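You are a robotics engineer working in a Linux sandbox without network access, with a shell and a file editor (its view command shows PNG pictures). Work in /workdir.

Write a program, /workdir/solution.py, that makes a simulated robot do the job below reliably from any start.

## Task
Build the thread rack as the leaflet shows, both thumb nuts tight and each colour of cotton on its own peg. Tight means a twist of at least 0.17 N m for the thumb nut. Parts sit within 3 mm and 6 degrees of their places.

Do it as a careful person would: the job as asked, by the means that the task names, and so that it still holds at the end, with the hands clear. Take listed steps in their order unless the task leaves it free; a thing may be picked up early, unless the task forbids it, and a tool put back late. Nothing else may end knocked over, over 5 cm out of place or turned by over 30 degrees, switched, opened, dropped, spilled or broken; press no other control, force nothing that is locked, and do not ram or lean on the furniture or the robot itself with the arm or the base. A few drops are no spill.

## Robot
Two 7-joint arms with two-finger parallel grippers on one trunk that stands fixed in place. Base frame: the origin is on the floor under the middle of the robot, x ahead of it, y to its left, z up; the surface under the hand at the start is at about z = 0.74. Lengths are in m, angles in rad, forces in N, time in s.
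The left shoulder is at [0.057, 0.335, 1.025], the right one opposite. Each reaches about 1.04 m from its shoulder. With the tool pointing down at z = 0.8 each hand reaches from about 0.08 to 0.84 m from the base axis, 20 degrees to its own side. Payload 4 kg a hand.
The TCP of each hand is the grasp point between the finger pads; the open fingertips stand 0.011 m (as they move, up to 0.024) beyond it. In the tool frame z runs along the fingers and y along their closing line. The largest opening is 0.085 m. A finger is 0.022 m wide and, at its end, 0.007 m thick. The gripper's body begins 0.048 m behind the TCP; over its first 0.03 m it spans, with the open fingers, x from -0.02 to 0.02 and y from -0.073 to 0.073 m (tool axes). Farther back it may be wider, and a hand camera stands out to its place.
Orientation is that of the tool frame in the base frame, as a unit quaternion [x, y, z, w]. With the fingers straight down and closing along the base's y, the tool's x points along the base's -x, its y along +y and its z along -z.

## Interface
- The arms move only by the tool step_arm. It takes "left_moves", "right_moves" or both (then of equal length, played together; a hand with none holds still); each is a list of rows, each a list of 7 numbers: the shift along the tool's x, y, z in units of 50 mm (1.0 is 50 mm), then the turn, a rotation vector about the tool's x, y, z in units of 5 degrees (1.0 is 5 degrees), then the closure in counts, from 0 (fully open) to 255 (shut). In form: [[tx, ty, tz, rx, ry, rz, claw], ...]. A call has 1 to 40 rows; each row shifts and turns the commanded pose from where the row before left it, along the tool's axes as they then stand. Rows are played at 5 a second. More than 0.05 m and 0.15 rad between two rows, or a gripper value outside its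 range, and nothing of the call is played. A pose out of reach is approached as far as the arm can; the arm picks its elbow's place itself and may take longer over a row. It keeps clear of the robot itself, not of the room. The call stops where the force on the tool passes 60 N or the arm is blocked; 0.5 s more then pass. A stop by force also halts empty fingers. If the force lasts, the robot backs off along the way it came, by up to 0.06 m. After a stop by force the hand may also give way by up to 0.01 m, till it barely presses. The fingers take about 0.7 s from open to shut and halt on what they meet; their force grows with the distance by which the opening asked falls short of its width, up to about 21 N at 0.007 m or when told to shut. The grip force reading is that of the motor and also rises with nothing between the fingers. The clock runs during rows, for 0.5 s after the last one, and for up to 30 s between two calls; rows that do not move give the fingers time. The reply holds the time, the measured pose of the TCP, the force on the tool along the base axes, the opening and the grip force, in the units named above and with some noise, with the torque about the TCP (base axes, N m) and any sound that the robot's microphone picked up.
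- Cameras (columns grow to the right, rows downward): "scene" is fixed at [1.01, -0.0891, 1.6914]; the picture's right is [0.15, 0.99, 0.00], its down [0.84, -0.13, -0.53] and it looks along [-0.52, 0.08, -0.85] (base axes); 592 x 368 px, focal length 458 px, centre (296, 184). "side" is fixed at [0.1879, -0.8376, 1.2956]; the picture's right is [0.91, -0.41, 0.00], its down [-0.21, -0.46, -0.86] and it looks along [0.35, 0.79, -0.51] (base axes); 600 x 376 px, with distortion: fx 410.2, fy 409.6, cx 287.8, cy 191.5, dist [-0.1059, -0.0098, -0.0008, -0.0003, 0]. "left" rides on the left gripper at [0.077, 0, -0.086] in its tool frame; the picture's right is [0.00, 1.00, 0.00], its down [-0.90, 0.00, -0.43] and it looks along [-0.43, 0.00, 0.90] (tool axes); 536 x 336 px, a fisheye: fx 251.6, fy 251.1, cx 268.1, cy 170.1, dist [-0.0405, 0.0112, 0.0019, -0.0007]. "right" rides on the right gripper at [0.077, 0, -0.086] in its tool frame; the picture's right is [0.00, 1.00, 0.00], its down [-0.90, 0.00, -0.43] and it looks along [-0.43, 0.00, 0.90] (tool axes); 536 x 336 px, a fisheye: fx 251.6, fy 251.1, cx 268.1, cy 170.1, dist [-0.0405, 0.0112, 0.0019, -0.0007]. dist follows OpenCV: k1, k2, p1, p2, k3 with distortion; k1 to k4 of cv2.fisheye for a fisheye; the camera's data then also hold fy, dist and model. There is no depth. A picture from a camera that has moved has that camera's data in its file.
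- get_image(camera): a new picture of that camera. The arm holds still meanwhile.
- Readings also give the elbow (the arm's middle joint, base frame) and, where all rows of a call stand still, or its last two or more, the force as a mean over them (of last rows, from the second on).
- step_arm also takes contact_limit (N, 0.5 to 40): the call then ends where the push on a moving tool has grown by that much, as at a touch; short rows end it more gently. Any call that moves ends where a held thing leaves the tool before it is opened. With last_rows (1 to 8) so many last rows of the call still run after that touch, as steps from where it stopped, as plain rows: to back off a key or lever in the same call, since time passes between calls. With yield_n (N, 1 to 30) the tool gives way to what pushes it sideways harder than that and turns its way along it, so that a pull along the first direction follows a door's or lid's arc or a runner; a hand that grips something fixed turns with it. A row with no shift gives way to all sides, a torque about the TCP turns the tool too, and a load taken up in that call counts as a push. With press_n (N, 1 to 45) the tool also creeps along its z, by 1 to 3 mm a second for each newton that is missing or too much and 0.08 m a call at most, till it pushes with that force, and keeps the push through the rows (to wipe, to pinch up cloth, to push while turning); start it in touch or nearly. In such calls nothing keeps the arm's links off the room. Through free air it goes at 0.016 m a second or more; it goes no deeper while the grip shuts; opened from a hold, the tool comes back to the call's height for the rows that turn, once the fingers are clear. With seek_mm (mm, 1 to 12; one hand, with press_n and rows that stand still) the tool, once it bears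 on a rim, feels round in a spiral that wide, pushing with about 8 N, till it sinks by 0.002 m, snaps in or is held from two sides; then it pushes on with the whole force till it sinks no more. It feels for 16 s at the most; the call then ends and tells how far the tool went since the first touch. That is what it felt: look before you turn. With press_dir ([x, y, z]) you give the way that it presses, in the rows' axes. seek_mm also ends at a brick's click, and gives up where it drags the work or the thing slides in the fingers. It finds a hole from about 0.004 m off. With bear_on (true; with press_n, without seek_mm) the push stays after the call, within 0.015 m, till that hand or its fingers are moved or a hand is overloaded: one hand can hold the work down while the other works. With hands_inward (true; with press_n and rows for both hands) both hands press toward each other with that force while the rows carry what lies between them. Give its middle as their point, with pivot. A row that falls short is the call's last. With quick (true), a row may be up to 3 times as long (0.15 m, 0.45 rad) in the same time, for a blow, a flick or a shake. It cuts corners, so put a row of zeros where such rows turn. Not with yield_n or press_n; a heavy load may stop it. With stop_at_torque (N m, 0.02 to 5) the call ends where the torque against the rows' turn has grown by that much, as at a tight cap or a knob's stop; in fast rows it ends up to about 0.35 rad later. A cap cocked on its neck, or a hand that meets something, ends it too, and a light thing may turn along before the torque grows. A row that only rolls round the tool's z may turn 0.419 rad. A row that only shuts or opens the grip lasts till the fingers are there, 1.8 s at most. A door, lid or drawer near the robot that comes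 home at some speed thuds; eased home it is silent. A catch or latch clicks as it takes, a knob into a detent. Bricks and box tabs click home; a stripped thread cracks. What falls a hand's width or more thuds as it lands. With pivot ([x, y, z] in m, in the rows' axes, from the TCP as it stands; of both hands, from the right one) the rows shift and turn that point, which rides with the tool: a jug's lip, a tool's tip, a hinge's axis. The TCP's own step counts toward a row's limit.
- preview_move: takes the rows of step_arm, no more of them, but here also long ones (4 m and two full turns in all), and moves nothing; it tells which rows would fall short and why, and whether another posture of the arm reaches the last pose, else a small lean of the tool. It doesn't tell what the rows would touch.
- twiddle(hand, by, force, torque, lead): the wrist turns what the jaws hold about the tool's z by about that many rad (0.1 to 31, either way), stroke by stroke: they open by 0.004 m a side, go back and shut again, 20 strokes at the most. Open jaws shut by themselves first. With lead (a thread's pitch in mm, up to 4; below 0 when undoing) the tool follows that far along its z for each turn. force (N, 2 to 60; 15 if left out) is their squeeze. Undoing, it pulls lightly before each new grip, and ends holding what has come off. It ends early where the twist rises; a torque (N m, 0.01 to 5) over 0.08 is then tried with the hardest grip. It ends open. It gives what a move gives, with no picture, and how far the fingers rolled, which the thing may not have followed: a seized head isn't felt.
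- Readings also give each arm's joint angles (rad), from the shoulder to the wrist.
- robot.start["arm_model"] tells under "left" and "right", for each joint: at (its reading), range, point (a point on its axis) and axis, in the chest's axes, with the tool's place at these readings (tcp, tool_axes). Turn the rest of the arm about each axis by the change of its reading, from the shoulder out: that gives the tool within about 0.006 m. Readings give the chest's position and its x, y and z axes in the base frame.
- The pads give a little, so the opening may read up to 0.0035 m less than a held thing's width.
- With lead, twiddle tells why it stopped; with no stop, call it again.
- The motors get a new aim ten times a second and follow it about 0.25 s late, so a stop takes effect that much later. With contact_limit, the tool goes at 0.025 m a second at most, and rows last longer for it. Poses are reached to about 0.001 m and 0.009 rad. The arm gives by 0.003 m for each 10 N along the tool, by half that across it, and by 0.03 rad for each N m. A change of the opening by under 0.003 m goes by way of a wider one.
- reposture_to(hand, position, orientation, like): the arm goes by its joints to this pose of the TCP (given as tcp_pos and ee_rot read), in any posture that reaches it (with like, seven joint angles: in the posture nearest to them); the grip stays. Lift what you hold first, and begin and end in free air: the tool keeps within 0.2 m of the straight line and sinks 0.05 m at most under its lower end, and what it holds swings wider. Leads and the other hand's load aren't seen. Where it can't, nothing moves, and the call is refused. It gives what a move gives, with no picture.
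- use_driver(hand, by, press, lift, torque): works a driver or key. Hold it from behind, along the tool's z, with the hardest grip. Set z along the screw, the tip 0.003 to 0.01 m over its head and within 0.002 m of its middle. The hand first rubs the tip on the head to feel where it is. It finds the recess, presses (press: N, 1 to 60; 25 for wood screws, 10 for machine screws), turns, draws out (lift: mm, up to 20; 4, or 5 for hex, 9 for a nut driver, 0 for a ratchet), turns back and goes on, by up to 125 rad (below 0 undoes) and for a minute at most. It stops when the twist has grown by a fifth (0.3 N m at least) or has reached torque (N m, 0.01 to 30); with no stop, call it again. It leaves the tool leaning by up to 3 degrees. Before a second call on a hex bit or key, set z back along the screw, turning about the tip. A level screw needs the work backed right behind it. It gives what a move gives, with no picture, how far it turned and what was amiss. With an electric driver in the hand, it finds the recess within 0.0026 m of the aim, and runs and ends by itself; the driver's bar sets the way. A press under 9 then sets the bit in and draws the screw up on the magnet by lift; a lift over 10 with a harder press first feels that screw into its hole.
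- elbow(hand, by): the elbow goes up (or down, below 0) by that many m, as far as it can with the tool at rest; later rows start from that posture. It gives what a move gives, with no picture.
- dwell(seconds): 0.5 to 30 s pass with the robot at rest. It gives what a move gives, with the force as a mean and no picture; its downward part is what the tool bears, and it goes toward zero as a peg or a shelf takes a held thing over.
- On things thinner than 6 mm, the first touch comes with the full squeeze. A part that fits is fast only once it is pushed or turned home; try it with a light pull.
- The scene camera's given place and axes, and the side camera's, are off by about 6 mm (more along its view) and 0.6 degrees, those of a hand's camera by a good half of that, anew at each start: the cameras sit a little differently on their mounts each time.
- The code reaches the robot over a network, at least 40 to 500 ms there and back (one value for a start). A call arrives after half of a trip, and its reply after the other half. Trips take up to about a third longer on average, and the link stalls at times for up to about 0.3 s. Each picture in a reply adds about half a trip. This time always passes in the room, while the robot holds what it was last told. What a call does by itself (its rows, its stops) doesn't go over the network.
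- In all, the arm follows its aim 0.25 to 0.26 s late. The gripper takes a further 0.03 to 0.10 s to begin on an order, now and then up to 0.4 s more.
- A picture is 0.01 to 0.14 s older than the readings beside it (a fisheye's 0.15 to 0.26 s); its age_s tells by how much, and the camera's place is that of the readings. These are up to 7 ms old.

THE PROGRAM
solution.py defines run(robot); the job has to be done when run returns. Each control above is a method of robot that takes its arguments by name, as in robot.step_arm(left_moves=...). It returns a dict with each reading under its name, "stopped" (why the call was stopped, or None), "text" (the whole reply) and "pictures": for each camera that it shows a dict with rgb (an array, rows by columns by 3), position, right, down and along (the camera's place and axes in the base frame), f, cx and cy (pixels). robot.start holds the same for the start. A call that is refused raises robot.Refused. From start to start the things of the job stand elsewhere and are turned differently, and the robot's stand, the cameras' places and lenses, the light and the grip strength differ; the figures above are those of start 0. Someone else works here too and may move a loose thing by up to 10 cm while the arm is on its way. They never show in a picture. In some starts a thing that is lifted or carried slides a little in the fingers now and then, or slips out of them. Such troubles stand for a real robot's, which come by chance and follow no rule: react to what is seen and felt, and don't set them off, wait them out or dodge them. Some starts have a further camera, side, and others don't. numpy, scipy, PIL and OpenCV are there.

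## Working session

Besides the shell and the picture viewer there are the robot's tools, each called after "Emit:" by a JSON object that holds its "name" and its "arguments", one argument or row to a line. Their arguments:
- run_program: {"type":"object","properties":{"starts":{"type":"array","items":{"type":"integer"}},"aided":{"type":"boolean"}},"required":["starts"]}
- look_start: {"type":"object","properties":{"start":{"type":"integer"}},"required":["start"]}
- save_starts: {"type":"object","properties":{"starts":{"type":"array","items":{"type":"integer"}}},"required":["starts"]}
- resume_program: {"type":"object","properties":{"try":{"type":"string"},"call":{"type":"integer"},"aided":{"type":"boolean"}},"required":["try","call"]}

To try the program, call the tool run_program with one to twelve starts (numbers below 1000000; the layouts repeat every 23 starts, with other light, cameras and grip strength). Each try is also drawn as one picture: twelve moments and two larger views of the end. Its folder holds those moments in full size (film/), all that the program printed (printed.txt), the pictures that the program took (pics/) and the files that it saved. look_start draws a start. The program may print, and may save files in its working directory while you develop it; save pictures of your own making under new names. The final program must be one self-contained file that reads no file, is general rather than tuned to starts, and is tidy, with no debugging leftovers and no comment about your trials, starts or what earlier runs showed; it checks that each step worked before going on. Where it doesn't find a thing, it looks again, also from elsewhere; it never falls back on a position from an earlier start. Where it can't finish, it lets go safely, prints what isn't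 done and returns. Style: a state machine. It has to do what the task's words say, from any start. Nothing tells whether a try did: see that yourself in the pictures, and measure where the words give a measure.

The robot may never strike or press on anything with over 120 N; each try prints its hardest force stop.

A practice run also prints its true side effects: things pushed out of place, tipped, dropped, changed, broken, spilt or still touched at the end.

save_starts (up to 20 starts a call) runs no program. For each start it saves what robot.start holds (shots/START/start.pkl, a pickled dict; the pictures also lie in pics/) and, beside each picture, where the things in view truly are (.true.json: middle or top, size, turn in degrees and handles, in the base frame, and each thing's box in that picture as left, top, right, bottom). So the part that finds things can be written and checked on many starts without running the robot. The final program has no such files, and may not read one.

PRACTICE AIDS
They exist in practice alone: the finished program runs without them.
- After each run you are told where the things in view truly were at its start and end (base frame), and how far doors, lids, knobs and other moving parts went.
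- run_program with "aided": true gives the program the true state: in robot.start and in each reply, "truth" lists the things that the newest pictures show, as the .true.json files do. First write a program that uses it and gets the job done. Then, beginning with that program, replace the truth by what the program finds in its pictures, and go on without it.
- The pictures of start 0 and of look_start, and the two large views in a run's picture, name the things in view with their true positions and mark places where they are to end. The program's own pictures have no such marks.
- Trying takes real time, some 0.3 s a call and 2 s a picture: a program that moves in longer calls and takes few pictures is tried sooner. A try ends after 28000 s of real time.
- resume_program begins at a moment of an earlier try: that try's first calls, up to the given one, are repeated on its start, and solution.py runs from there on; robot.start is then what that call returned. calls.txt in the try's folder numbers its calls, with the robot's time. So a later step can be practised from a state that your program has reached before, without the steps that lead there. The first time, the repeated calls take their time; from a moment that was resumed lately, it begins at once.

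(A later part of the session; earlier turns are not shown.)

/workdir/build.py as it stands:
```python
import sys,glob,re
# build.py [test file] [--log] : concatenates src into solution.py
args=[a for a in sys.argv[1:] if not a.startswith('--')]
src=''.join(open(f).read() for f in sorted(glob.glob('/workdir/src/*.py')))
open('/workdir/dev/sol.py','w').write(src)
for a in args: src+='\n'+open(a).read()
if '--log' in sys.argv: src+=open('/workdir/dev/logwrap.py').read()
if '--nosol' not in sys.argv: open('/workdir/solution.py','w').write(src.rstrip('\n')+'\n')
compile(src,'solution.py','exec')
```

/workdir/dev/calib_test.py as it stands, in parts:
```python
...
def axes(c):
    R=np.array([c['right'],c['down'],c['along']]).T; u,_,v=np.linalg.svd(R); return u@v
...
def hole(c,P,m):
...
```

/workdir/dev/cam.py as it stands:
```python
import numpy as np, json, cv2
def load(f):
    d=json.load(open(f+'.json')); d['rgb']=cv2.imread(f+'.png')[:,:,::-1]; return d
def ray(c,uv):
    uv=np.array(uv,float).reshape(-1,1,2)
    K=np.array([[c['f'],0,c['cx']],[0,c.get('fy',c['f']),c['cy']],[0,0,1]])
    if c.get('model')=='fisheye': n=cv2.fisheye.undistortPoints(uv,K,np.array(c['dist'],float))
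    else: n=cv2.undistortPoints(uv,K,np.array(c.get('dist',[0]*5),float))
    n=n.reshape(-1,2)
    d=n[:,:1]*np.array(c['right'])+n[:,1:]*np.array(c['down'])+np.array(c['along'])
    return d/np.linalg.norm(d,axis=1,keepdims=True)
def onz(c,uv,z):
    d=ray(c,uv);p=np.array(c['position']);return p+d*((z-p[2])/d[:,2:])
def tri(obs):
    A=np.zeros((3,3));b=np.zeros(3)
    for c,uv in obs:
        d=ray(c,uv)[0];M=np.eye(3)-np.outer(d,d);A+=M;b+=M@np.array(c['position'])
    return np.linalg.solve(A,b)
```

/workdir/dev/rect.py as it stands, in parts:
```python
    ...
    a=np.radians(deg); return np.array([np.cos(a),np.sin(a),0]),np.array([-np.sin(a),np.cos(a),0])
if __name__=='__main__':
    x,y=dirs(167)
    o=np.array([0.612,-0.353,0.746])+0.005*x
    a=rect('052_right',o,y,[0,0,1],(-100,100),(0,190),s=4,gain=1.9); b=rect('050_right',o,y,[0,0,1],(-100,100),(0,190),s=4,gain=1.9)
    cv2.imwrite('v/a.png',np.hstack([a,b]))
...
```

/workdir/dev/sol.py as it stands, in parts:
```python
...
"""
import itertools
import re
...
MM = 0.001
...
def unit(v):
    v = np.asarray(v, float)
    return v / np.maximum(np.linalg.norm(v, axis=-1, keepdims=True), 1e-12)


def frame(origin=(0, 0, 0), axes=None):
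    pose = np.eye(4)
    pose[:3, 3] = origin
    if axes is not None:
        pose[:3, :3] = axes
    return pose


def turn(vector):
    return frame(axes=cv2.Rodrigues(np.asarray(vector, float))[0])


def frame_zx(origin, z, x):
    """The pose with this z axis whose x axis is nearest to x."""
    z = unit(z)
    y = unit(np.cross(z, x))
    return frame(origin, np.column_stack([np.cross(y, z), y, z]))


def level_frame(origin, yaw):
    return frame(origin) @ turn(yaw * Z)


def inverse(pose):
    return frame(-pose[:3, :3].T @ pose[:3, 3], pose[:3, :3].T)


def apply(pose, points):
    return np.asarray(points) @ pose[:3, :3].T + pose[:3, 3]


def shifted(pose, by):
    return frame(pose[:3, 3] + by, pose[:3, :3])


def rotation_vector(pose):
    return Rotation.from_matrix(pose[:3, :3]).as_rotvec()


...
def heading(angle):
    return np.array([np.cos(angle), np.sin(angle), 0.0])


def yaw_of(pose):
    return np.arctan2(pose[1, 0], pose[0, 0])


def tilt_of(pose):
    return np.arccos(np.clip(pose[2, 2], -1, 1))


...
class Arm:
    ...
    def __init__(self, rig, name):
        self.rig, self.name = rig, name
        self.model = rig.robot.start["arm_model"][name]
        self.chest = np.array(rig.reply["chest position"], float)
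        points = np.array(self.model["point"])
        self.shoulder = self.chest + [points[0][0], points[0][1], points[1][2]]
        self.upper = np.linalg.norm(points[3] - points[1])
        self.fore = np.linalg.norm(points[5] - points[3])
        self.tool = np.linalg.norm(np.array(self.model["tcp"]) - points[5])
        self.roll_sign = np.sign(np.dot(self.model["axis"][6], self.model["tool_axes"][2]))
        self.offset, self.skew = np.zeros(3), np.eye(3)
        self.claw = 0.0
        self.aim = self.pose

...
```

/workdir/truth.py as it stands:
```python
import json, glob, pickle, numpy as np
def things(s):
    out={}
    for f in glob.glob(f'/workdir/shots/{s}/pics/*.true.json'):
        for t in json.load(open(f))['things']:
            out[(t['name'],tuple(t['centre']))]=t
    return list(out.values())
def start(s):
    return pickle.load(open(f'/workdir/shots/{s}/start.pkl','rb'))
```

View /workdir/v/m.png

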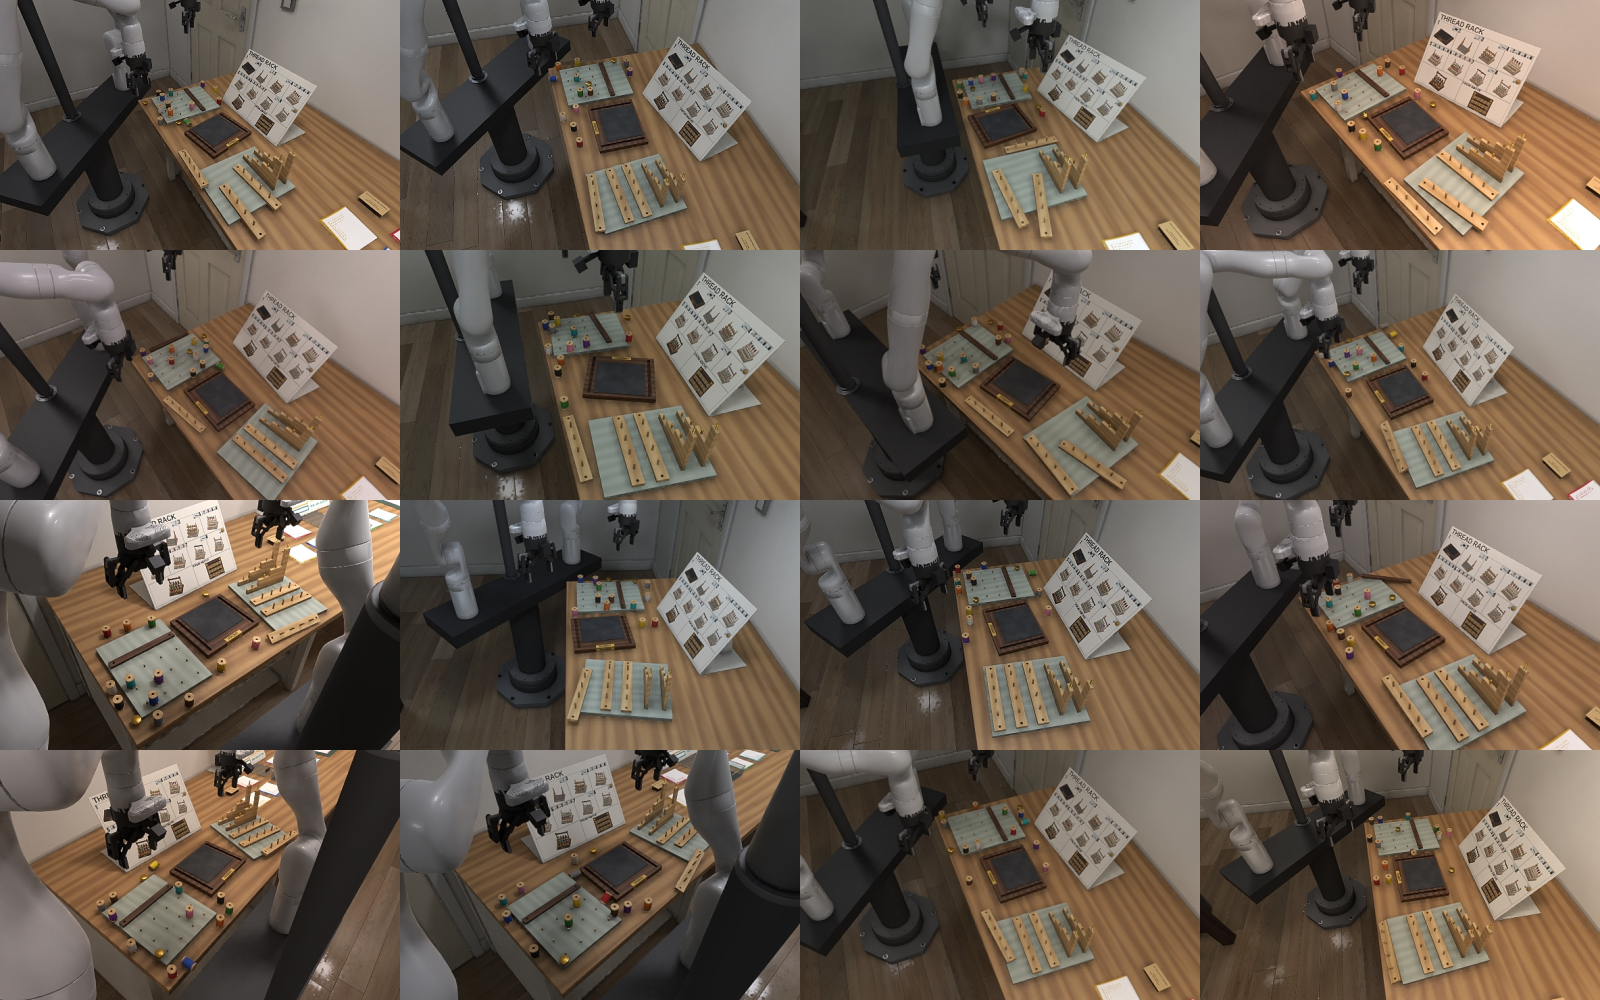

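```bash
cd /workdir && cat > src/10_solids.py <<'E'

# ---------------------------------------------------------------- solids

@dataclass
class Solid:
    """A box, or a cylinder along its own z."""
    pose: np.ndarray
    half: np.ndarray
    round: bool = False

    def moved(self, pose):
        return Solid(pose @ self.pose, self.half, self.round)

    def corners(self):
        if self.round:
            ring = [heading(angle) for angle in np.arange(12) * np.pi / 6]
            return apply(self.pose, [(point + end * Z) * self.half for point in ring for end in (-1, 1)])
        return apply(self.pose, np.array(list(itertools.product((-1, 1), repeat=3))) * self.half)

    def balls(self):
        """Balls (x, y, z, radius) that fill it, and its corners as balls of no size."""
        radius = self.half.min()
        spans = [np.linspace(radius - half, half - radius, 1 + int(np.ceil(1.2 * (half - radius) / radius - 0.05)))
                 for half in self.half]
        centres = apply(self.pose, list(itertools.product(*spans)))
        corners = self.corners()[:0 if self.round and radius < 4 * MM else None]
        return np.vstack([np.c_[centres, np.full(len(centres), radius)], np.c_[corners, np.zeros(len(corners))]])


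def box(xs, ys, zs):
    """A box from its ranges in millimetres."""
    ranges = np.sort(np.array([xs, ys, zs], float), axis=1) * MM
    return Solid(frame(ranges.mean(axis=1)), (ranges[:, 1] - ranges[:, 0]) / 2)


def rod(x, y, zs, diameter):
    """An upright cylinder, in millimetres."""
    radius = diameter / 2
    solid = box((x - radius, x + radius), (y - radius, y + radius), zs)
    return Solid(solid.pose, solid.half, True)


def strut(start, end, width, thickness):
    """A link between two points (y, z), in millimetres."""
    start, end = np.r_[0, start] * MM, np.r_[0, end] * MM
    half = np.array([width * MM, thickness * MM, np.linalg.norm(end - start) + thickness * MM]) / 2
    return Solid(frame_zx((start + end) / 2, end - start, X), half)


class Solids:
    """Many solids, for questions of distance and of sight."""

    def __init__(self, solids):
        self.axes = np.array([solid.pose[:3, :3] for solid in solids]).reshape(-1, 3, 3)
        self.centres = np.array([solid.pose[:3, 3] for solid in solids]).reshape(-1, 3)
        self.half = np.array([solid.half for solid in solids]).reshape(-1, 3)
        self.round = np.array([solid.round for solid in solids], bool)
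        self.extent = np.einsum("nij,nj->ni", np.abs(self.axes), self.half)

    def distance(self, balls, within=0.04):
        """The gap between each ball (x, y, z, radius) and the nearest solid, up to a limit."""
        result = np.full(len(balls), within)
        low, high = balls[:, :3] - balls[:, 3:] - within, balls[:, :3] + balls[:, 3:] + within
        near = np.all((self.centres + self.extent > low.min(0)) & (self.centres - self.extent < high.max(0)), axis=1)
        order = np.argsort(low[:, 2])
        low, high = low[order].T.copy(), high[order].T.copy()
        for index in np.flatnonzero(near):
            least, most = self.centres[index] - self.extent[index], self.centres[index] + self.extent[index]
            end = np.searchsorted(low[2], most[2])
            close = order[:end][(low[0, :end] < most[0]) & (high[0, :end] > least[0])
                                & (low[1, :end] < most[1]) & (high[1, :end] > least[1])]
            if not len(close):
                continue
            local = (balls[close, :3] - self.centres[index]) @ self.axes[index]
            beyond = np.abs(local) - self.half[index]
            if self.round[index]:
                beyond = np.c_[np.hypot(local[:, 0], local[:, 1]) - self.half[index, 0], beyond[:, 2]]
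            signed = np.linalg.norm(np.maximum(beyond, 0), axis=1) + np.minimum(beyond.max(axis=1), 0)
            result[close] = np.minimum(result[close], signed - balls[close, 3])
        return result

    def hide(self, eye, points, grow=-0.15 * MM):
        """Which points cannot be seen from the eye."""
        rays, towards = unit(points - eye), self.centres - eye
        ranges = np.linalg.norm(points - eye, axis=1)
        along = rays @ towards.T
        size = np.linalg.norm(self.half, axis=1) + 2 * max(grow, 0)
        ray, solid = np.nonzero((np.sum(towards ** 2, axis=1) - along ** 2 < size ** 2)
                                & (along - size < ranges[:, None]))
        start = np.einsum("ni,nij->nj", -towards, self.axes)[solid]
        step = np.einsum("ni,nij->nj", rays[ray], self.axes[solid]) + 1e-12
        half = self.half[solid] + grow
        first, second = (-half - start) / step, (half - start) / step
        enter, leave = np.minimum(first, second).max(axis=1), np.maximum(first, second).min(axis=1)
        flat = np.sum(step[:, :2] ** 2, axis=1)
        middle = -np.sum(start[:, :2] * step[:, :2], axis=1) / flat
        chord = middle ** 2 - (np.sum(start[:, :2] ** 2, axis=1) - half[:, 0] ** 2) / flat
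        chord = np.where(self.round[solid], np.sign(chord) * np.sqrt(np.abs(chord)), np.inf)
        enter, leave = np.maximum(enter, middle - chord), np.minimum(leave, middle + chord)
        hidden = np.zeros(len(points), bool)
        hidden[ray[(enter < leave) & (leave > 0) & (enter < ranges[ray])]] = True
        return hidden


def as_balls(points):
    return np.c_[points, np.zeros(len(points))]


# ---------------------------------------------------------------- the hand

def fingertip(opening):
    """How far the fingertips stand beyond the tool's point."""
    return np.sqrt(0.05715 ** 2 - (opening / 2 - 0.0049) ** 2) - 0.0324


def finger_solids(opening):
    half, tip = opening / 2 / MM, fingertip(opening) / MM
    knuckle = (58 + 0.1 * half, -64 - 0.55 * half)
    finger = [box((-11, 11), (half, half + 7.5), (tip - 38, tip)),
              box((-14, 14), (half, half + 14), (tip - 50, tip - 36)),
              strut((half + 8, tip - 47), (half + 24, tip - 51), 28, 14),
              strut((half + 24, tip - 51), knuckle, 24, 14),
              strut((half + 8, tip - 47), (13, -78), 39, 14)]
    return finger + [solid.moved(turn(np.pi * Z)) for solid in finger]


PALM = [box((-16, 16), (-40, 40), (-100, -58))]
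HOUSING = [rod(0, 0, (-300, -95), 78), box((-56, -30), (-20, 20), (-120, -84)),
           box((65, 100), (-15, 15), (-114, -82)), box((35, 80), (-45, 45), (-170, -128))]


@functools.lru_cache(maxsize=None)
def hand_balls(millimetres):
    return np.vstack([solid.balls() for solid in finger_solids(millimetres * MM) + PALM + HOUSING])

E
cat > src/20_parts.py <<'E'

# ---------------------------------------------------------------- the kit

class Shape:
    """A kind of thing: its solids, the edges that it shows and the ways in which it can lie."""

    def __init__(self, name, solids, holes=(), spacing=6, turns=1, two_ended=False):
        self.name, self.solids, self.turns = name, solids, turns
        self.body = Solids(solids)
        self.corners = np.vstack([solid.corners() for solid in solids])
        self.middle = (self.corners.min(axis=0) + self.corners.max(axis=0)) / 2
        self.size = np.linalg.norm(self.corners - self.middle, axis=1).max()
        self.symmetries = [turn(2 * np.pi * index / turns * Z) for index in range(turns)]
        if two_ended:
            flip = frame(self.middle) @ turn(np.pi * X) @ frame(-self.middle)
            self.symmetries += [flip @ symmetry for symmetry in self.symmetries]
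        edges, flanks = [], []
        for solid in solids:
            if solid.round:
                edges += [self.rim(solid.pose[:3, 3] + end * solid.half * Z, solid.half[0]) for end in (-1, 1)]
                flanks += [[*(solid.pose[:3, 3] + height * Z), solid.half[0], side] for side in (-1, 1)
                           for height in self.spread(solid.half[2], min(spacing, 4) * MM)]
            else:
                edges += self.box_edges(solid, spacing * MM)
        edges = np.vstack(edges)
        holes = [self.rim(np.array(hole[:3]) * MM, hole[3] / 2 * MM) for hole in holes]
        self.edges = np.vstack([edges[self.is_crease(edges)], *holes])
        self.flanks = np.array(flanks).reshape(-1, 5)
        self.rests, self.grasps = [np.eye(4)], []

    @functools.cached_property
    def balls(self):
        return np.vstack([solid.balls() for solid in self.solids])

    @staticmethod
    def spread(half, spacing):
        count = max(1, int(round(2 * half / spacing)))
        return (np.arange(count) + 0.5) / count * 2 * half - half

    @staticmethod
    def rim(centre, radius):
        """Rows of point, direction and outward normal round a level circle."""
        count = 12 if radius < 5 * MM else 24
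        outward = np.array([heading(angle) for angle in (np.arange(count) + 0.5) * 2 * np.pi / count])
        return np.c_[centre + radius * outward, np.cross(Z, outward), outward]

    def box_edges(self, solid, spacing):
        edges = []
        for along, first, second in ((X, Y, Z), (Y, Z, X), (Z, X, Y)):
            if along @ solid.half < 1.5 * MM:
                continue
            for one, other in itertools.product((-1, 1), repeat=2):
                corner = solid.pose[:3, 3] + (one * first + other * second) * solid.half
                edges.append([[*(corner + at * along), *along, *first]
                              for at in self.spread(along @ solid.half, spacing)])
        return edges

    def is_crease(self, edges):
        """True edges have one or three of the four quarters round them filled."""
        points, normal = edges[:, :3], edges[:, 6:]
        other = np.cross(edges[:, 3:6], normal)
        filled = sum(self.body.distance(as_balls(points + 0.1 * MM * (a * normal + b * other))) < 0
                     for a, b in itertools.product((-1, 1), repeat=2))
        return filled % 2 == 1

    def outline(self, eye):
        """Points and directions of the edges and outlines that show from the eye, in own axes."""
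        axis, radius, side = self.flanks[:, :3], self.flanks[:, 3:4], self.flanks[:, 4:]
        towards = (eye - axis) * [1, 1, 0]
        share = radius / np.maximum(np.linalg.norm(towards, axis=1, keepdims=True), 1e-9)
        sideways = side * np.sqrt(np.maximum(1 - share ** 2, 0)) * np.cross(Z, unit(towards))
        flanks = (axis + radius * (share * unit(towards) + sideways))[share[:, 0] < 0.5]
        points = np.vstack([self.edges[:, :3], flanks])
        directions = np.vstack([self.edges[:, 3:6], np.tile(Z, (len(flanks), 1))])
        shown = ~self.body.hide(eye, points)
        return points[shown], directions[shown]

    def resting(self, pose, level):
        """The pose moved up or down until the lowest point is at this level."""
        return shifted(pose, (level - apply(pose, self.corners)[:, 2].min()) * Z)


@dataclass(eq=False)
class Thing:
    shape: Shape
    pose: np.ndarray
    score: float = 0.0
    colour: str = ""
    placed: bool = False

    @property
    def centre(self):
        return apply(self.pose, self.shape.middle)

    @property
    def solids(self):
        return [solid.moved(self.pose) for solid in self.shape.solids]

    def __str__(self):
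        return f"{self.colour} {self.shape.name}".strip()


BOARD_HEIGHT = 16 * MM
STEPS = ((-64, 30), (-12, 58), (40, 86))
PEGS = (-66, -22, 22, 66)
SLOT_X, SLOT_FLOOR, SLOT_TOP = 100, 12, 22
STUD_Y, POST_TOP, STUD_TOP = 78, 160, 181
PLANK, PEG_TOP, DOWEL = 10, 33, 15

BASE = Shape("base", [
    box((-120, 120), (-100, 100), (0, SLOT_FLOOR)), box((-94.5, 94.5), (-100, 100), (SLOT_FLOOR, SLOT_TOP)),
    *[box((s * 105.5, s * 120), (-100, 100), (SLOT_FLOOR, SLOT_TOP)) for s in (-1, 1)],
    *[box((s * 94.5, s * 105.5), (t * 90.5, t * 100), (SLOT_FLOOR, SLOT_TOP)) for s in (-1, 1) for t in (-1, 1)],
    box((-85, 85), (-60, 90), (SLOT_TOP, 26)), box((-35, 35), (-98, -82), (SLOT_TOP, 22.6))], spacing=9)
BOARD = Shape("board", [box((-148, 148), (-119, 119), (0, 16))], spacing=10, turns=2)
SIDE = Shape("side", [
    *[box((-5, 5), (y - 26, y + 26), (0, top)) for y, top in STEPS], box((-5, 5), (66, 90), (0, POST_TOP)),
    *[rod(0, y, (top, top + DOWEL), 6) for y, top in STEPS], rod(0, STUD_Y, (POST_TOP, STUD_TOP), 6)])
RAIL = Shape("rail", [box((-110, 110), (-17, 17), (0, PLANK)), *[rod(x, 0, (PLANK, PEG_TOP), 5.3) for x in PEGS]],
             holes=[(x, 0, z, 7.2) for x in (-SLOT_X, SLOT_X) for z in (0, PLANK)], spacing=7, turns=2)
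BAR = Shape("tie bar", [box((-114, 114), (-11, 11), (0, PLANK))],
            holes=[(x, 0, z, 7.2) for x in (-SLOT_X, SLOT_X) for z in (0, PLANK)], turns=2, two_ended=True)
REEL = Shape("reel", [rod(0, 0, (0, 3), 25), rod(0, 0, (3, 37), 23), rod(0, 0, (37, 40), 25)],
             holes=[(0, 0, z, 7.2) for z in (0, 40)], turns=24, two_ended=True)
NUT = Shape("thumb nut", [rod(0, 0, (0, 4), 17), rod(0, 0, (4, 15), 26)], holes=[(0, 0, 0, 6.5)], turns=24)
LEAFLET = Shape("leaflet", [box((-213, 213), (0, 300), (-1, 0))], spacing=12)

E
cat > src/30_vision.py <<'E'

# ---------------------------------------------------------------- pictures

MOUNT = frame_zx((0.077, 0, -0.086), (-0.43, 0, 0.9028), Y)


class Camera:
    """A hand camera; its mount is corrected as the pictures allow."""

    def __init__(self):
        self.mount = MOUNT


class View:
    """One picture of a hand camera."""

    def __init__(self, picture, camera, opening, load=()):
        left, _, right = np.linalg.svd(np.array([picture["right"], picture["down"], picture["along"]]).T)
        self.tool = frame(picture["position"], left @ right) @ inverse(MOUNT)
        self.camera, self.rgb = camera, np.ascontiguousarray(picture["rgb"], np.uint8)
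        self.focal = np.array([picture["f"], picture.get("fy", picture["f"])])
        self.centre = np.array([picture["cx"], picture["cy"]])
        self.lens = [*picture["dist"][::-1], 1.0]
        self.fingers = Solids(finger_solids(opening) + PALM)
        self.load = Solids(list(load))
        self.free = self.free_pixels()

    @property
    def pose(self):
        return self.tool @ self.camera.mount

    def project(self, points):
        pose = self.pose
        local = (points - pose[:3, 3]) @ pose[:3, :3]
        radius = np.hypot(local[..., 0], local[..., 1]) + 1e-12
        angle = np.minimum(np.arctan2(radius, local[..., 2]), 1.5)
        scale = angle * np.polyval(self.lens, angle ** 2) / radius
        return local[..., :2] * scale[..., None] * self.focal + self.centre

    def free_pixels(self, stride=4):
        """The pixels inside the lens's circle that the hand and its load leave free."""
        height, width = self.rgb.shape[:2]
        pixels = np.stack(np.meshgrid(np.arange(0, width, stride), np.arange(0, height, stride)), -1) + stride / 2
        plane = ((pixels - self.centre) / self.focal).reshape(-1, 2)
        bent = np.linalg.norm(plane, axis=1)
        angles = np.linspace(0, 1.5, 60)
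        angle = np.interp(bent, angles * np.polyval(self.lens, angles ** 2), angles)
        far = apply(self.camera.mount, np.c_[unit(plane) * np.sin(angle)[:, None], np.cos(angle)])
        eye = self.camera.mount[:3, 3]
        free = (bent * self.focal[0] < width / 2 - 8) & ~self.fingers.hide(eye, far, 4 * MM)
        free &= ~self.load.hide(eye, far, 2 * MM)
        return cv2.resize(free.reshape(pixels.shape[:2]).astype(np.uint8), (width, height),
                          interpolation=cv2.INTER_NEAREST)

    def sample(self, pixels, image=None):
        image = self.rgb if image is None else image
        return cv2.remap(image, pixels.astype(np.float32), None, cv2.INTER_LINEAR)

    def frames(self, pixels, margin=5):
        """Whether the pixels lie inside the picture and the lens's circle."""
        height, width = self.rgb.shape[:2]
        return ((np.linalg.norm(pixels - self.centre, axis=-1) < width / 2 - 4 - margin)
                & (pixels[..., 1] > margin) & (pixels[..., 1] < height - 1 - margin))

    def shows(self, points, hiders=None):
        eye = self.pose[:3, 3]
        local, own_eye = apply(inverse(self.tool), points), self.camera.mount[:3, 3]
        shown = self.frames(self.project(points)) & ~self.fingers.hide(own_eye, local, 1 * MM)
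        shown &= ~self.load.hide(own_eye, local, 1.5 * MM)
        return shown if hiders is None else shown & ~hiders.hide(eye, points)


# ---------------------------------------------------------------- fitting a model to edges

PEAKS = 4


class Trace:
    """The edges that one picture shows near the outline of one thing."""

    def __init__(self, view, thing, hiders, reach):
        self.view, self.thing = view, thing
        pose = view.pose
        eye = pose[:3, 3]
        points, directions = thing.shape.outline(apply(inverse(thing.pose), eye))
        points, directions = apply(thing.pose, points), directions @ thing.pose[:3, :3].T
        sideways = np.cross(unit(points - eye), directions)
        keep = view.shows(points, hiders) & (np.linalg.norm(sideways, axis=1) > 0.3)
        points, directions, sideways = points[keep], directions[keep], unit(sideways[keep])
        self.points, self.count = points, len(points)
        if not self.count:
            return
        self.pixels = view.project(points)
        tangent = unit(view.project(points + 1e-5 * directions) - self.pixels)
        self.normal = tangent[:, ::-1] * [-1, 1]
        rate = np.sum((view.project(points + 1e-5 * sideways) - self.pixels) * self.normal, axis=1) / 1e-5
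        pull = rate[:, None] * sideways
        self.by_thing = np.c_[pull, np.cross(points - thing.centre, pull)]
        self.by_camera = -np.c_[pull @ pose[:3, :3], np.cross(points - eye, pull) @ pose[:3, :3]]
        self.find_peaks(tangent, reach)

    def find_peaks(self, tangent, reach):
        """The strongest steps of colour across each point of the outline, to a part of a pixel."""
        offsets = np.arange(-reach - 2, reach + 2.1, 0.5)
        line = self.pixels[:, None] + offsets[:, None] * self.normal[:, None]
        lanes = [self.view.sample(line + lane * tangent[:, None]).astype(np.float32) for lane in (-1, 0, 1)]
        profile = sum(lanes) / 3
        step = np.linalg.norm(ndimage.gaussian_filter1d(profile, 1.3, axis=1, order=1), axis=2) * 2
        slant = np.linalg.norm(ndimage.gaussian_filter1d(lanes[2] - lanes[0], 1.3, axis=1), axis=2) / 2
        level = ndimage.uniform_filter1d(profile.mean(axis=2), 7, axis=1) + 25
        before, here, after = step[:, 2:-4], step[:, 3:-3], step[:, 4:-2]
        contrast = np.maximum(here - slant[:, 3:-3], 0) / level[:, 3:-3] * ((here > before) & (here >= after))
        exact = offsets[3:-3] + 0.25 * (before - after) / np.minimum(before - 2 * here + after, -1e-6)
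        best = np.argsort(-contrast, axis=1)[:, :PEAKS]
        contrast = np.take_along_axis(contrast, best, axis=1)
        self.offsets = np.clip(np.take_along_axis(exact, best, axis=1), -reach - 2, reach + 2)
        self.strength = contrast ** 2 / (contrast ** 2 + 0.05 ** 2)

    def support(self, blur=0.8):
        return np.max(self.strength * np.exp(-0.5 * (self.offsets / blur) ** 2), axis=1)


def traces_of(thing, views, others, reach):
    hiders = Solids([solid for other in others if other is not thing
                     and np.linalg.norm(other.centre - thing.centre) < other.shape.size + thing.shape.size + 0.15
                     for solid in other.solids])
    traces = [Trace(view, thing, hiders, reach) for view in views]
    return [trace for trace in traces if trace.count >= 5]


def nudge(thing, change):
    """Moves a thing by a small shift and a small turn about its middle."""
    centre = thing.centre
    thing.pose = frame(centre + change[:3]) @ turn(change[3:]) @ frame(-centre) @ thing.pose


def descend(slopes, offsets, strength, prior, blurs, start=None):
    """The change that draws the outline on to the edges, with the edges weighed ever more sharply."""
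    change = np.zeros(slopes.shape[1]) if start is None else start
    for blur in blurs:
        miss = offsets - (slopes @ change)[:, None]
        belief = strength * np.exp(-0.5 * (miss / blur) ** 2)
        belief /= belief.sum(axis=1, keepdims=True) + 0.15
        weight = belief.sum(axis=1) / max(blur, 1.0) ** 2
        target = np.sum(belief * offsets, axis=1) / max(blur, 1.0) ** 2
        change = np.linalg.solve(slopes.T @ (slopes * weight[:, None]) + prior, slopes.T @ target)
    return change


FREE = np.diag(1 / np.array([0.01, 0.01, 0.01, 0.3, 0.3, 0.3]) ** 2)
LEVEL = np.diag(1 / np.array([0.01, 0.01, 1e-6, 1e-5, 1e-5, 0.3]) ** 2)


def fit(thing, views, others=(), prior=FREE, reaches=(6, 3, 2)):
    """Fits the thing's pose to the pictures and scores how well they bear it out."""
    for reach in reaches:
        traces = traces_of(thing, views, others, reach)
        if not traces:
            thing.score = 0.0
            return thing
        slopes, offsets, strength = (np.vstack([getattr(trace, key) for trace in traces])
                                     for key in ("by_thing", "offsets", "strength"))
        change = descend(slopes, offsets, strength, prior, np.geomspace(reach / 2, max(reach / 5, 0.55), 10))
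        nudge(thing, change)
    miss = offsets - (slopes @ change)[:, None]
    thing.score = float(np.max(strength * np.exp(-0.5 * (miss / 0.8) ** 2), axis=1).sum() / (len(miss) + 10))
    return thing


def adjust(things, views, others=(), reaches=(3, 2, 2)):
    """Fits the things' poses and the cameras' mounts together."""
    cameras = list({id(view.camera): view.camera for view in views}.values())
    size = 6 * (len(things) + len(cameras))
    prior = np.kron(np.eye(size // 6), FREE)
    for reach in reaches:
        traces = [trace for thing in things for trace in traces_of(thing, views, others, reach)]
        slopes = np.zeros((sum(trace.count for trace in traces), size))
        row = 0
        for trace in traces:
            own, lens = things.index(trace.thing), len(things) + cameras.index(trace.view.camera)
            slopes[row:row + trace.count, 6 * own:6 * own + 6] = trace.by_thing
            slopes[row:row + trace.count, 6 * lens:6 * lens + 6] = trace.by_camera
            row += trace.count
        offsets, strength = (np.vstack([getattr(trace, key) for trace in traces]) for key in ("offsets", "strength"))
        change = descend(slopes, offsets, strength, prior, np.geomspace(reach / 2, max(reach / 5, 0.55), 10))
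        change = change.reshape(-1, 6)
        for thing, part in zip(things, change):
            nudge(thing, part)
        for camera, part in zip(cameras, change[len(things):]):
            camera.mount = camera.mount @ frame(part[:3]) @ turn(part[3:])

E
sed -i 's/^import itertools/import functools\nimport itertools/' src/00_head.py
cat > dev/vt.py <<'E'
import sys,glob,json,time; sys.path.insert(0,'/workdir/dev'); sys.path.insert(0,'/workdir')
from sol import *
import sol
from cam import load
from truth import things as true_things
np.set_printoptions(precision=4,suppress=True,linewidth=200)
def from_truth(t):
    n=t['name']; sh=BASE if 'base' in n else SIDE if 'side' in n else BAR if 'bar' in n else REEL
    p=level_frame([*t['centre'][:2],t['foot_top_z'][0]],np.radians(t['yaw']))
    return Thing(sh,p,colour=n.split()[0] if sh is REEL else '')
def desc(t): return '%-12s c %s yaw %7.2f tilt %6.2f low %.4f score %.2f'%(t,t.centre,np.degrees(yaw_of(t.pose)),np.degrees(tilt_of(t.pose)),apply(t.pose,t.shape.corners)[:,2].min(),t.score)
def draw(view,things,s=3,others=None,crop=None,gain=1.3,mask=False):
    im=np.clip(view.rgb[...,::-1]*float(gain),0,255).astype(np.uint8)
    if mask: im[view.free==0]=im[view.free==0]//2+np.uint8([60,0,0])
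    im=cv2.resize(im,None,fx=s,fy=s,interpolation=cv2.INTER_CUBIC)
    for t in things:
        for tr in traces_of(t,[view],things if others is None else others,2):
            for p,q in zip((tr.pixels+0.5)*s-0.5,tr.support()):
                cv2.circle(im,(int(p[0]*16),int(p[1]*16)),int(16*max(1,s/3)),(0,255,0) if q>0.4 else (0,0,255),-1,cv2.LINE_AA,4)
    if crop is not None:
        c,r=crop; uv=(view.project(np.array(c))+0.5)*s; r=int(r*s); im=cv2.getRectSubPix(im,(2*r,2*r),tuple(float(x) for x in uv))
    return im
def grid(ims,cols,out='/workdir/v/a.png'):
    ims=list(ims)
    while len(ims)%cols: ims.append(np.zeros_like(ims[0]))
    cv2.imwrite(out,np.vstack([np.hstack(ims[i:i+cols]) for i in range(0,len(ims),cols)]))
E
cat > dev/q2.py <<'E'
from vt import *
cams={h:Camera() for h in ('left','right')}
V={f.split('/')[-1][:-4]:View(load(f[:-4]),cams[f.split('_')[-1][:-4]],0.085) for f in sorted(glob.glob('/workdir/runs/006_start0/pics/*t.png')) if '000_' not in f}
T=[from_truth(t) for t in true_things(0) if t['tilt']==0]
for a,b in (((508.8,-228),(464.7,-424.5)),((572.8,-242.5),(528.8,-439)),((404.6,-276.5),(383.7,-476.3))):
    a,b=np.array(a)/1000,np.array(b)/1000; T.append(Thing(RAIL,level_frame([*(a+b)/2,.756],np.arctan2(*(a-b)[::-1]))))
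T.append(Thing(NUT,frame([.6317,.1062,.74])))
views=list(V.values())
t0=time.time()
adjust(T,views,T,reaches=(9,6,3,2,2)); print(time.time()-t0)
for h,c in cams.items():
    d=inverse(MOUNT)@c.mount; print(h,d[:3,3],rotation_vector(d))
t0=time.time()
for t in T: print(desc(fit(t,views,T,reaches=(2,))))
print(time.time()-t0)
import pickle; pickle.dump((cams,V,T),open('/workdir/dev/s0.pkl','wb'))
grid([draw(V[k],T,1.5,mask=True) for k in ('047_right','052_right','062_right','079_left')],2)
E
python3 build.py --nosol && cd dev && python3 q2.py
```

```text
6.10922384262085
left [-0.0008  0.0021  0.003 ] [0.0034 0.0004 0.0026]
right [ 0.0022 -0.003   0.0019] [-0.0037 -0.0008 -0.0018]
base         c [ 0.608  -0.0414  0.7527] yaw    2.25 tilt   0.05 low 0.7396 score 0.69
red reel     c [0.3598 0.2508 0.7618] yaw  168.01 tilt   2.35 low 0.7413 score 0.59
orange reel  c [0.3676 0.3419 0.7618] yaw  -60.99 tilt   3.14 low 0.7411 score 0.56
yellow reel  c [0.3957 0.0311 0.7607] yaw   21.00 tilt   1.22 low 0.7405 score 0.56
pink reel    c [0.7266 0.2422 0.7605] yaw  140.91 tilt   3.51 low 0.7398 score 0.47
green reel   c [0.4549 0.0329 0.7604] yaw  -75.00 tilt   1.49 low 0.7400 score 0.62
teal reel    c [0.4653 0.2153 0.7764] yaw  -61.98 tilt   1.94 low 0.7559 score 0.51
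blue reel    c [0.5494 0.2559 0.7764] yaw  -29.00 tilt   0.41 low 0.7563 score 0.55
purple reel  c [ 0.3711 -0.0448  0.7619] yaw -147.07 tilt   4.69 low 0.7410 score 0.68
white reel   c [0.5403 0.1136 0.7605] yaw   14.99 tilt   1.41 low 0.7402 score 0.51
grey reel    c [0.404  0.3922 0.7612] yaw    1.16 tilt   5.82 low 0.7401 score 0.52
black reel   c [0.5694 0.4033 0.7615] yaw  165.95 tilt   4.64 low 0.7405 score 0.58
tie bar      c [0.5997 0.2552 0.7607] yaw  -89.88 tilt   0.21 low 0.7557 score 0.81
side         c [ 0.6117 -0.3523  0.8363] yaw  167.46 tilt   0.26 low 0.7454 score 0.49
side         c [ 0.6672 -0.3643  0.8361] yaw  167.51 tilt   0.84 low 0.7455 score 0.52
rail         c [ 0.4868 -0.326   0.7742] yaw   77.45 tilt   1.69 low 0.7570 score 0.72
rail         c [ 0.55   -0.34    0.7741] yaw   77.50 tilt   0.89 low 0.7572 score 0.73
rail         c [ 0.3945 -0.3765  0.7744] yaw   84.07 tilt   1.10 low 0.7571 score 0.75
thumb nut    c [0.6322 0.106  0.7488] yaw   -0.01 tilt   2.19 low 0.7409 score 0.60
1.1978754997253418
```

View /workdir/v/a.png

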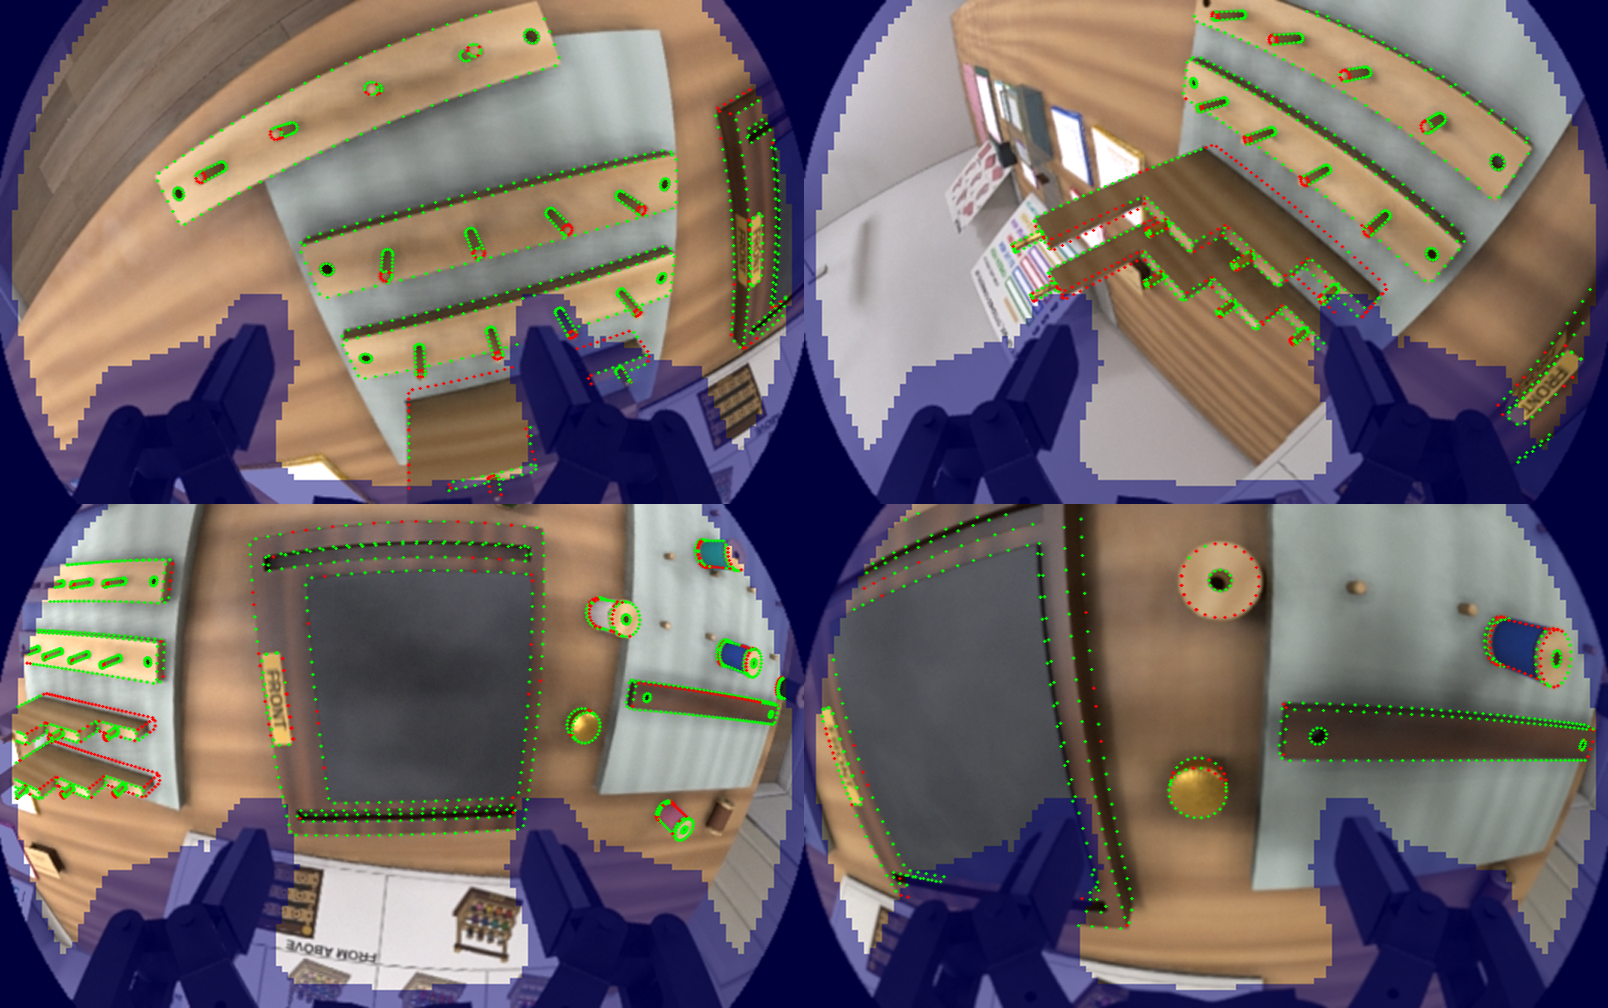

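```bash
cd /workdir/dev && cat > q3.py <<'E'
from vt import *
import pickle
cams,V,T=pickle.load(open('s0.pkl','rb')); views=list(V.values())
def rail(l,w,t,hx,hd,p1,p2,pt,pd): return Shape("rail",[box((-l,l),(-w,w),(0,t)),*[rod(x,0,(t,pt),pd) for x in (-p2,-p1,p1,p2)]],holes=[(x,0,t,hd) for x in (-hx,hx)],spacing=7)
def reel(fd,cd,ft,h,hd): return Shape("reel",[rod(0,0,(0,ft),fd),rod(0,0,(ft,h-ft),cd),rod(0,0,(h-ft,h),fd)],holes=[(0,0,h,hd)])
def bar(l,w,t,hx,hd): return Shape("tie bar",[box((-l,l),(-w,w),(0,t))],holes=[(x,0,t,hd) for x in (-hx,hx)])
def nut(d,h,c): return Shape("thumb nut",[rod(0,0,(0,c),17),rod(0,0,(c,h),d)])
def side(t,y0,y1,y2,y3,y4,h1,h2,h3,h4,d1,d2,d3,sy,dh,dd,st,sd):
    ys=(y0,y1,y2,y3,y4); hs=(h1,h2,h3,h4)
    return Shape("side",[*[box((-t,t),ys[i:i+2],(10,hs[i])) for i in range(4)],*[rod(0,y,(h,h+dh),dd) for y,h in zip((d1,d2,d3),hs)],rod(0,sy,(h4,st),sd)])
def base(l,w,h,s0,s1,sl,fx,f0,f1,fh,px,p0,p1): return Shape("base",[box((-l,l),(-w,w),(0,12)),box((-s0,s0),(-w,w),(12,h)),*[box((s*s1,s*l),(-w,w),(12,h)) for s in (-1,1)],*[box((s*s0,s*s1),(t*sl,t*w),(12,h)) for s in (-1,1) for t in (-1,1)],box((-fx,fx),(f0,f1),(h,fh)),box((-px,px),(p0,p1),(h,h+.6))],spacing=9)
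def board(l,w,h): return Shape('board',[box((-l,l),(-w,w),(0,h))],spacing=8)
jobs={'rail':(rail,[110,17,12,100,7.2,22,66,31,5.3]),'reel':(reel,[26,24,3,40,7.2]),'tie bar':(bar,[114,11,10,100,7.2]),'thumb nut':(nut,[26,15,4]),
 'side':(side,[5,-90,-38,14,66,90,30,58,86,160,-64,-12,40,78,15,6,181,6]),'base':(base,[120,100,22,94.5,105.5,90.5,85,-60,90,26,35,-98,-82])}
for name in sys.argv[1:]:
    make,p=jobs[name]; p=np.array(p,float); ts=[t for t in T if t.shape.name==name]
    for t in ts:
        low=t.pose[2,3]; z=min((.74,.746,.756),key=lambda z:abs(z-low)); t.pose=level_frame([*t.centre[:2],z],yaw_of(t.pose))
    near=[[v for v in views if np.linalg.norm(v.pose[:3,3]-t.centre)<(0.22 if name in('reel','thumb nut') else 0.33)] for t in ts]
    def score(p):
        sh=make(*p); S=[]
        for t,vs in zip(ts,near):
            t.shape=sh; S+=[tr.support(0.6) for tr in traces_of(t,vs,T,2)]
        return np.concatenate(S).mean()
    for step in (1,0.5,0.3,0.3):
        score(p)
        for t,vs in zip(ts,near): fit(t,vs,T,LEVEL,(3,2))
        for i in range(len(p)):
            for rep in range(3):
                e=np.eye(len(p))[i]*step; a,b,c=score(p-e),score(p),score(p+e)
                if b>=a and b>=c: p=p+e*0.5*(a-c)/(a-2*b+c-1e-12); break
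                p=p+e*np.sign(c-a)
        print(name,p.round(2),round(score(p),3),flush=True)
E
(timeout 550 python3 q3.py rail reel 'tie bar' 'thumb nut' base > o1.txt &  timeout 550 python3 q3.py side > o2.txt; wait); cat o1.txt o2.txt
```

```text
rail [109.8   16.9   11.67  99.99   6.96  22.02  66.03  30.97   5.57] 0.726
rail [109.86  16.85  11.61 100.02   6.95  22.03  66.08  30.78   5.62] 0.73
rail [109.92  16.85  11.59 100.03   6.95  22.04  66.1   30.76   5.63] 0.731
rail [109.92  16.85  11.58 100.04   6.95  22.04  66.11  30.59   5.64] 0.731
reel [26.19 25.88  2.85 40.11  6.97] 0.545
reel [25.99 25.84  3.05 40.25  6.93] 0.58
reel [25.96 25.92  3.27 40.39  6.94] 0.59
reel [25.99 25.9   3.42 40.42  6.95] 0.592
tie bar [113.71  10.85   9.7  100.12   6.56] 0.814
tie bar [113.73  10.81   9.6  100.17   6.56] 0.821
tie bar [113.77  10.83   9.55 100.18   6.57] 0.823
tie bar [113.78  10.83   9.51 100.19   6.56] 0.823
thumb nut [26.12 15.03  4.82] 0.479
thumb nut [26.3  15.26  5.32] 0.504
thumb nut [26.31 15.41  5.67] 0.52
thumb nut [26.36 15.55  5.83] 0.543
base [119.75  99.88  21.72  94.6  105.37  90.54  84.82 -59.89  89.98  26.01  35.06 -97.97 -83.76] 0.652
base [119.75  99.99  21.62  94.65 105.37  90.58  84.76 -60.09  89.96  25.88  35.11 -97.94 -83.74] 0.658
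base [119.79 100.05  21.57  94.65 105.4   90.61  84.72 -60.14  89.95  25.82  35.12 -97.92 -83.75] 0.66
base [119.81 100.06  21.53  94.66 105.41  90.62  84.74 -60.14  89.95  25.8   35.13 -97.91 -83.74] 0.66
side [  5.27 -87.82 -38.14  13.77  67.62  90.1   30.26  58.1   86.   159.57 -64.15 -12.29  39.47  78.77  14.79   4.89 180.84   5.71] 0.562
side [  5.32 -87.77 -38.17  13.65  67.79  90.35  30.36  58.06  85.87 159.73 -64.42 -12.39  39.58  78.92  14.77   4.94 180.67   5.47] 0.574
side [  5.31 -87.79 -38.18  13.64  67.82  90.48  30.36  58.01  85.76 159.75 -64.48 -12.51  39.55  79.05  14.78   5.1  180.56   5.48] 0.576
side [  5.28 -87.81 -38.21  13.63  67.85  90.55  30.36  58.    85.73 159.69 -64.48 -12.51  39.53  79.12  14.76   5.03 180.41   5.51] 0.576
```

```bash
cd /workdir/dev && cat > q4.py <<'E'
from vt import *
import pickle
cams,V,T=pickle.load(open('s0.pkl','rb'))
v=View(load('/workdir/runs/009_start0/pics/074_right'),cams['right'],0.035)
def rectv(v,P,ur,vr,s=5,gain=1.4):
    a=np.arange(ur[0]*s,ur[1]*s)/s; b=np.arange(vr[1]*s,vr[0]*s,-1)/s; A,B=np.meshgrid(a,b)
    im=cv2.remap(v.rgb[...,::-1].copy(),v.project(apply(P,np.stack([0*A,A,B],-1)*MM)).astype(np.float32),None,cv2.INTER_CUBIC)
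    im=np.clip(im*float(gain),0,255).astype(np.uint8)
    for x in range(-200,201,10):
        if ur[0]<=x<ur[1]:
            Xp=(x-ur[0])*s; cv2.putText(im,str(x),(Xp-10,12),0,0.33,(0,255,255),1)
            for y in range(-200,201,10):
                if vr[0]<y<=vr[1]:
                    Yp=(vr[1]-y)*s; im[Yp,max(Xp-2,0):Xp+3]=(255,255,0); im[max(Yp-2,0):Yp+3,Xp]=(255,255,0)
                    if x==ur[0]: cv2.putText(im,str(y),(2,Yp+4),0,0.33,(0,255,255),1)
    return im
if __name__=='__main__':
    B=level_frame([.611,-.043,.74],np.radians(4.3))
    P=B@frame([-0.1,0.01,0.031])@turn(np.pi/2*Y)
    t=Thing(SIDE,P)
    best=max((fit(Thing(SIDE,shifted(P,[dx,dy,0])),[v],prior=LEVEL,reaches=(8,5,3,2)) for dx in (-.01,0,.01) for dy in(-.01,0,.01)),key=lambda t:t.score); print(desc(best))
    s=[t for t in T if t.shape.name=='side'][0]
    grid([rectv(v,best.pose@frame([-.005,0,0]),(-100,100),(-10,190),4),rectv(V['050_right'],s.pose@frame([.005,0,0]),(-100,100),(-10,190),4,2)],2)
E
python3 q4.py
```

```text
side         c [ 0.5978 -0.0239  0.771 ] yaw  100.65 tilt  90.00 low 0.7660 score 0.73
```

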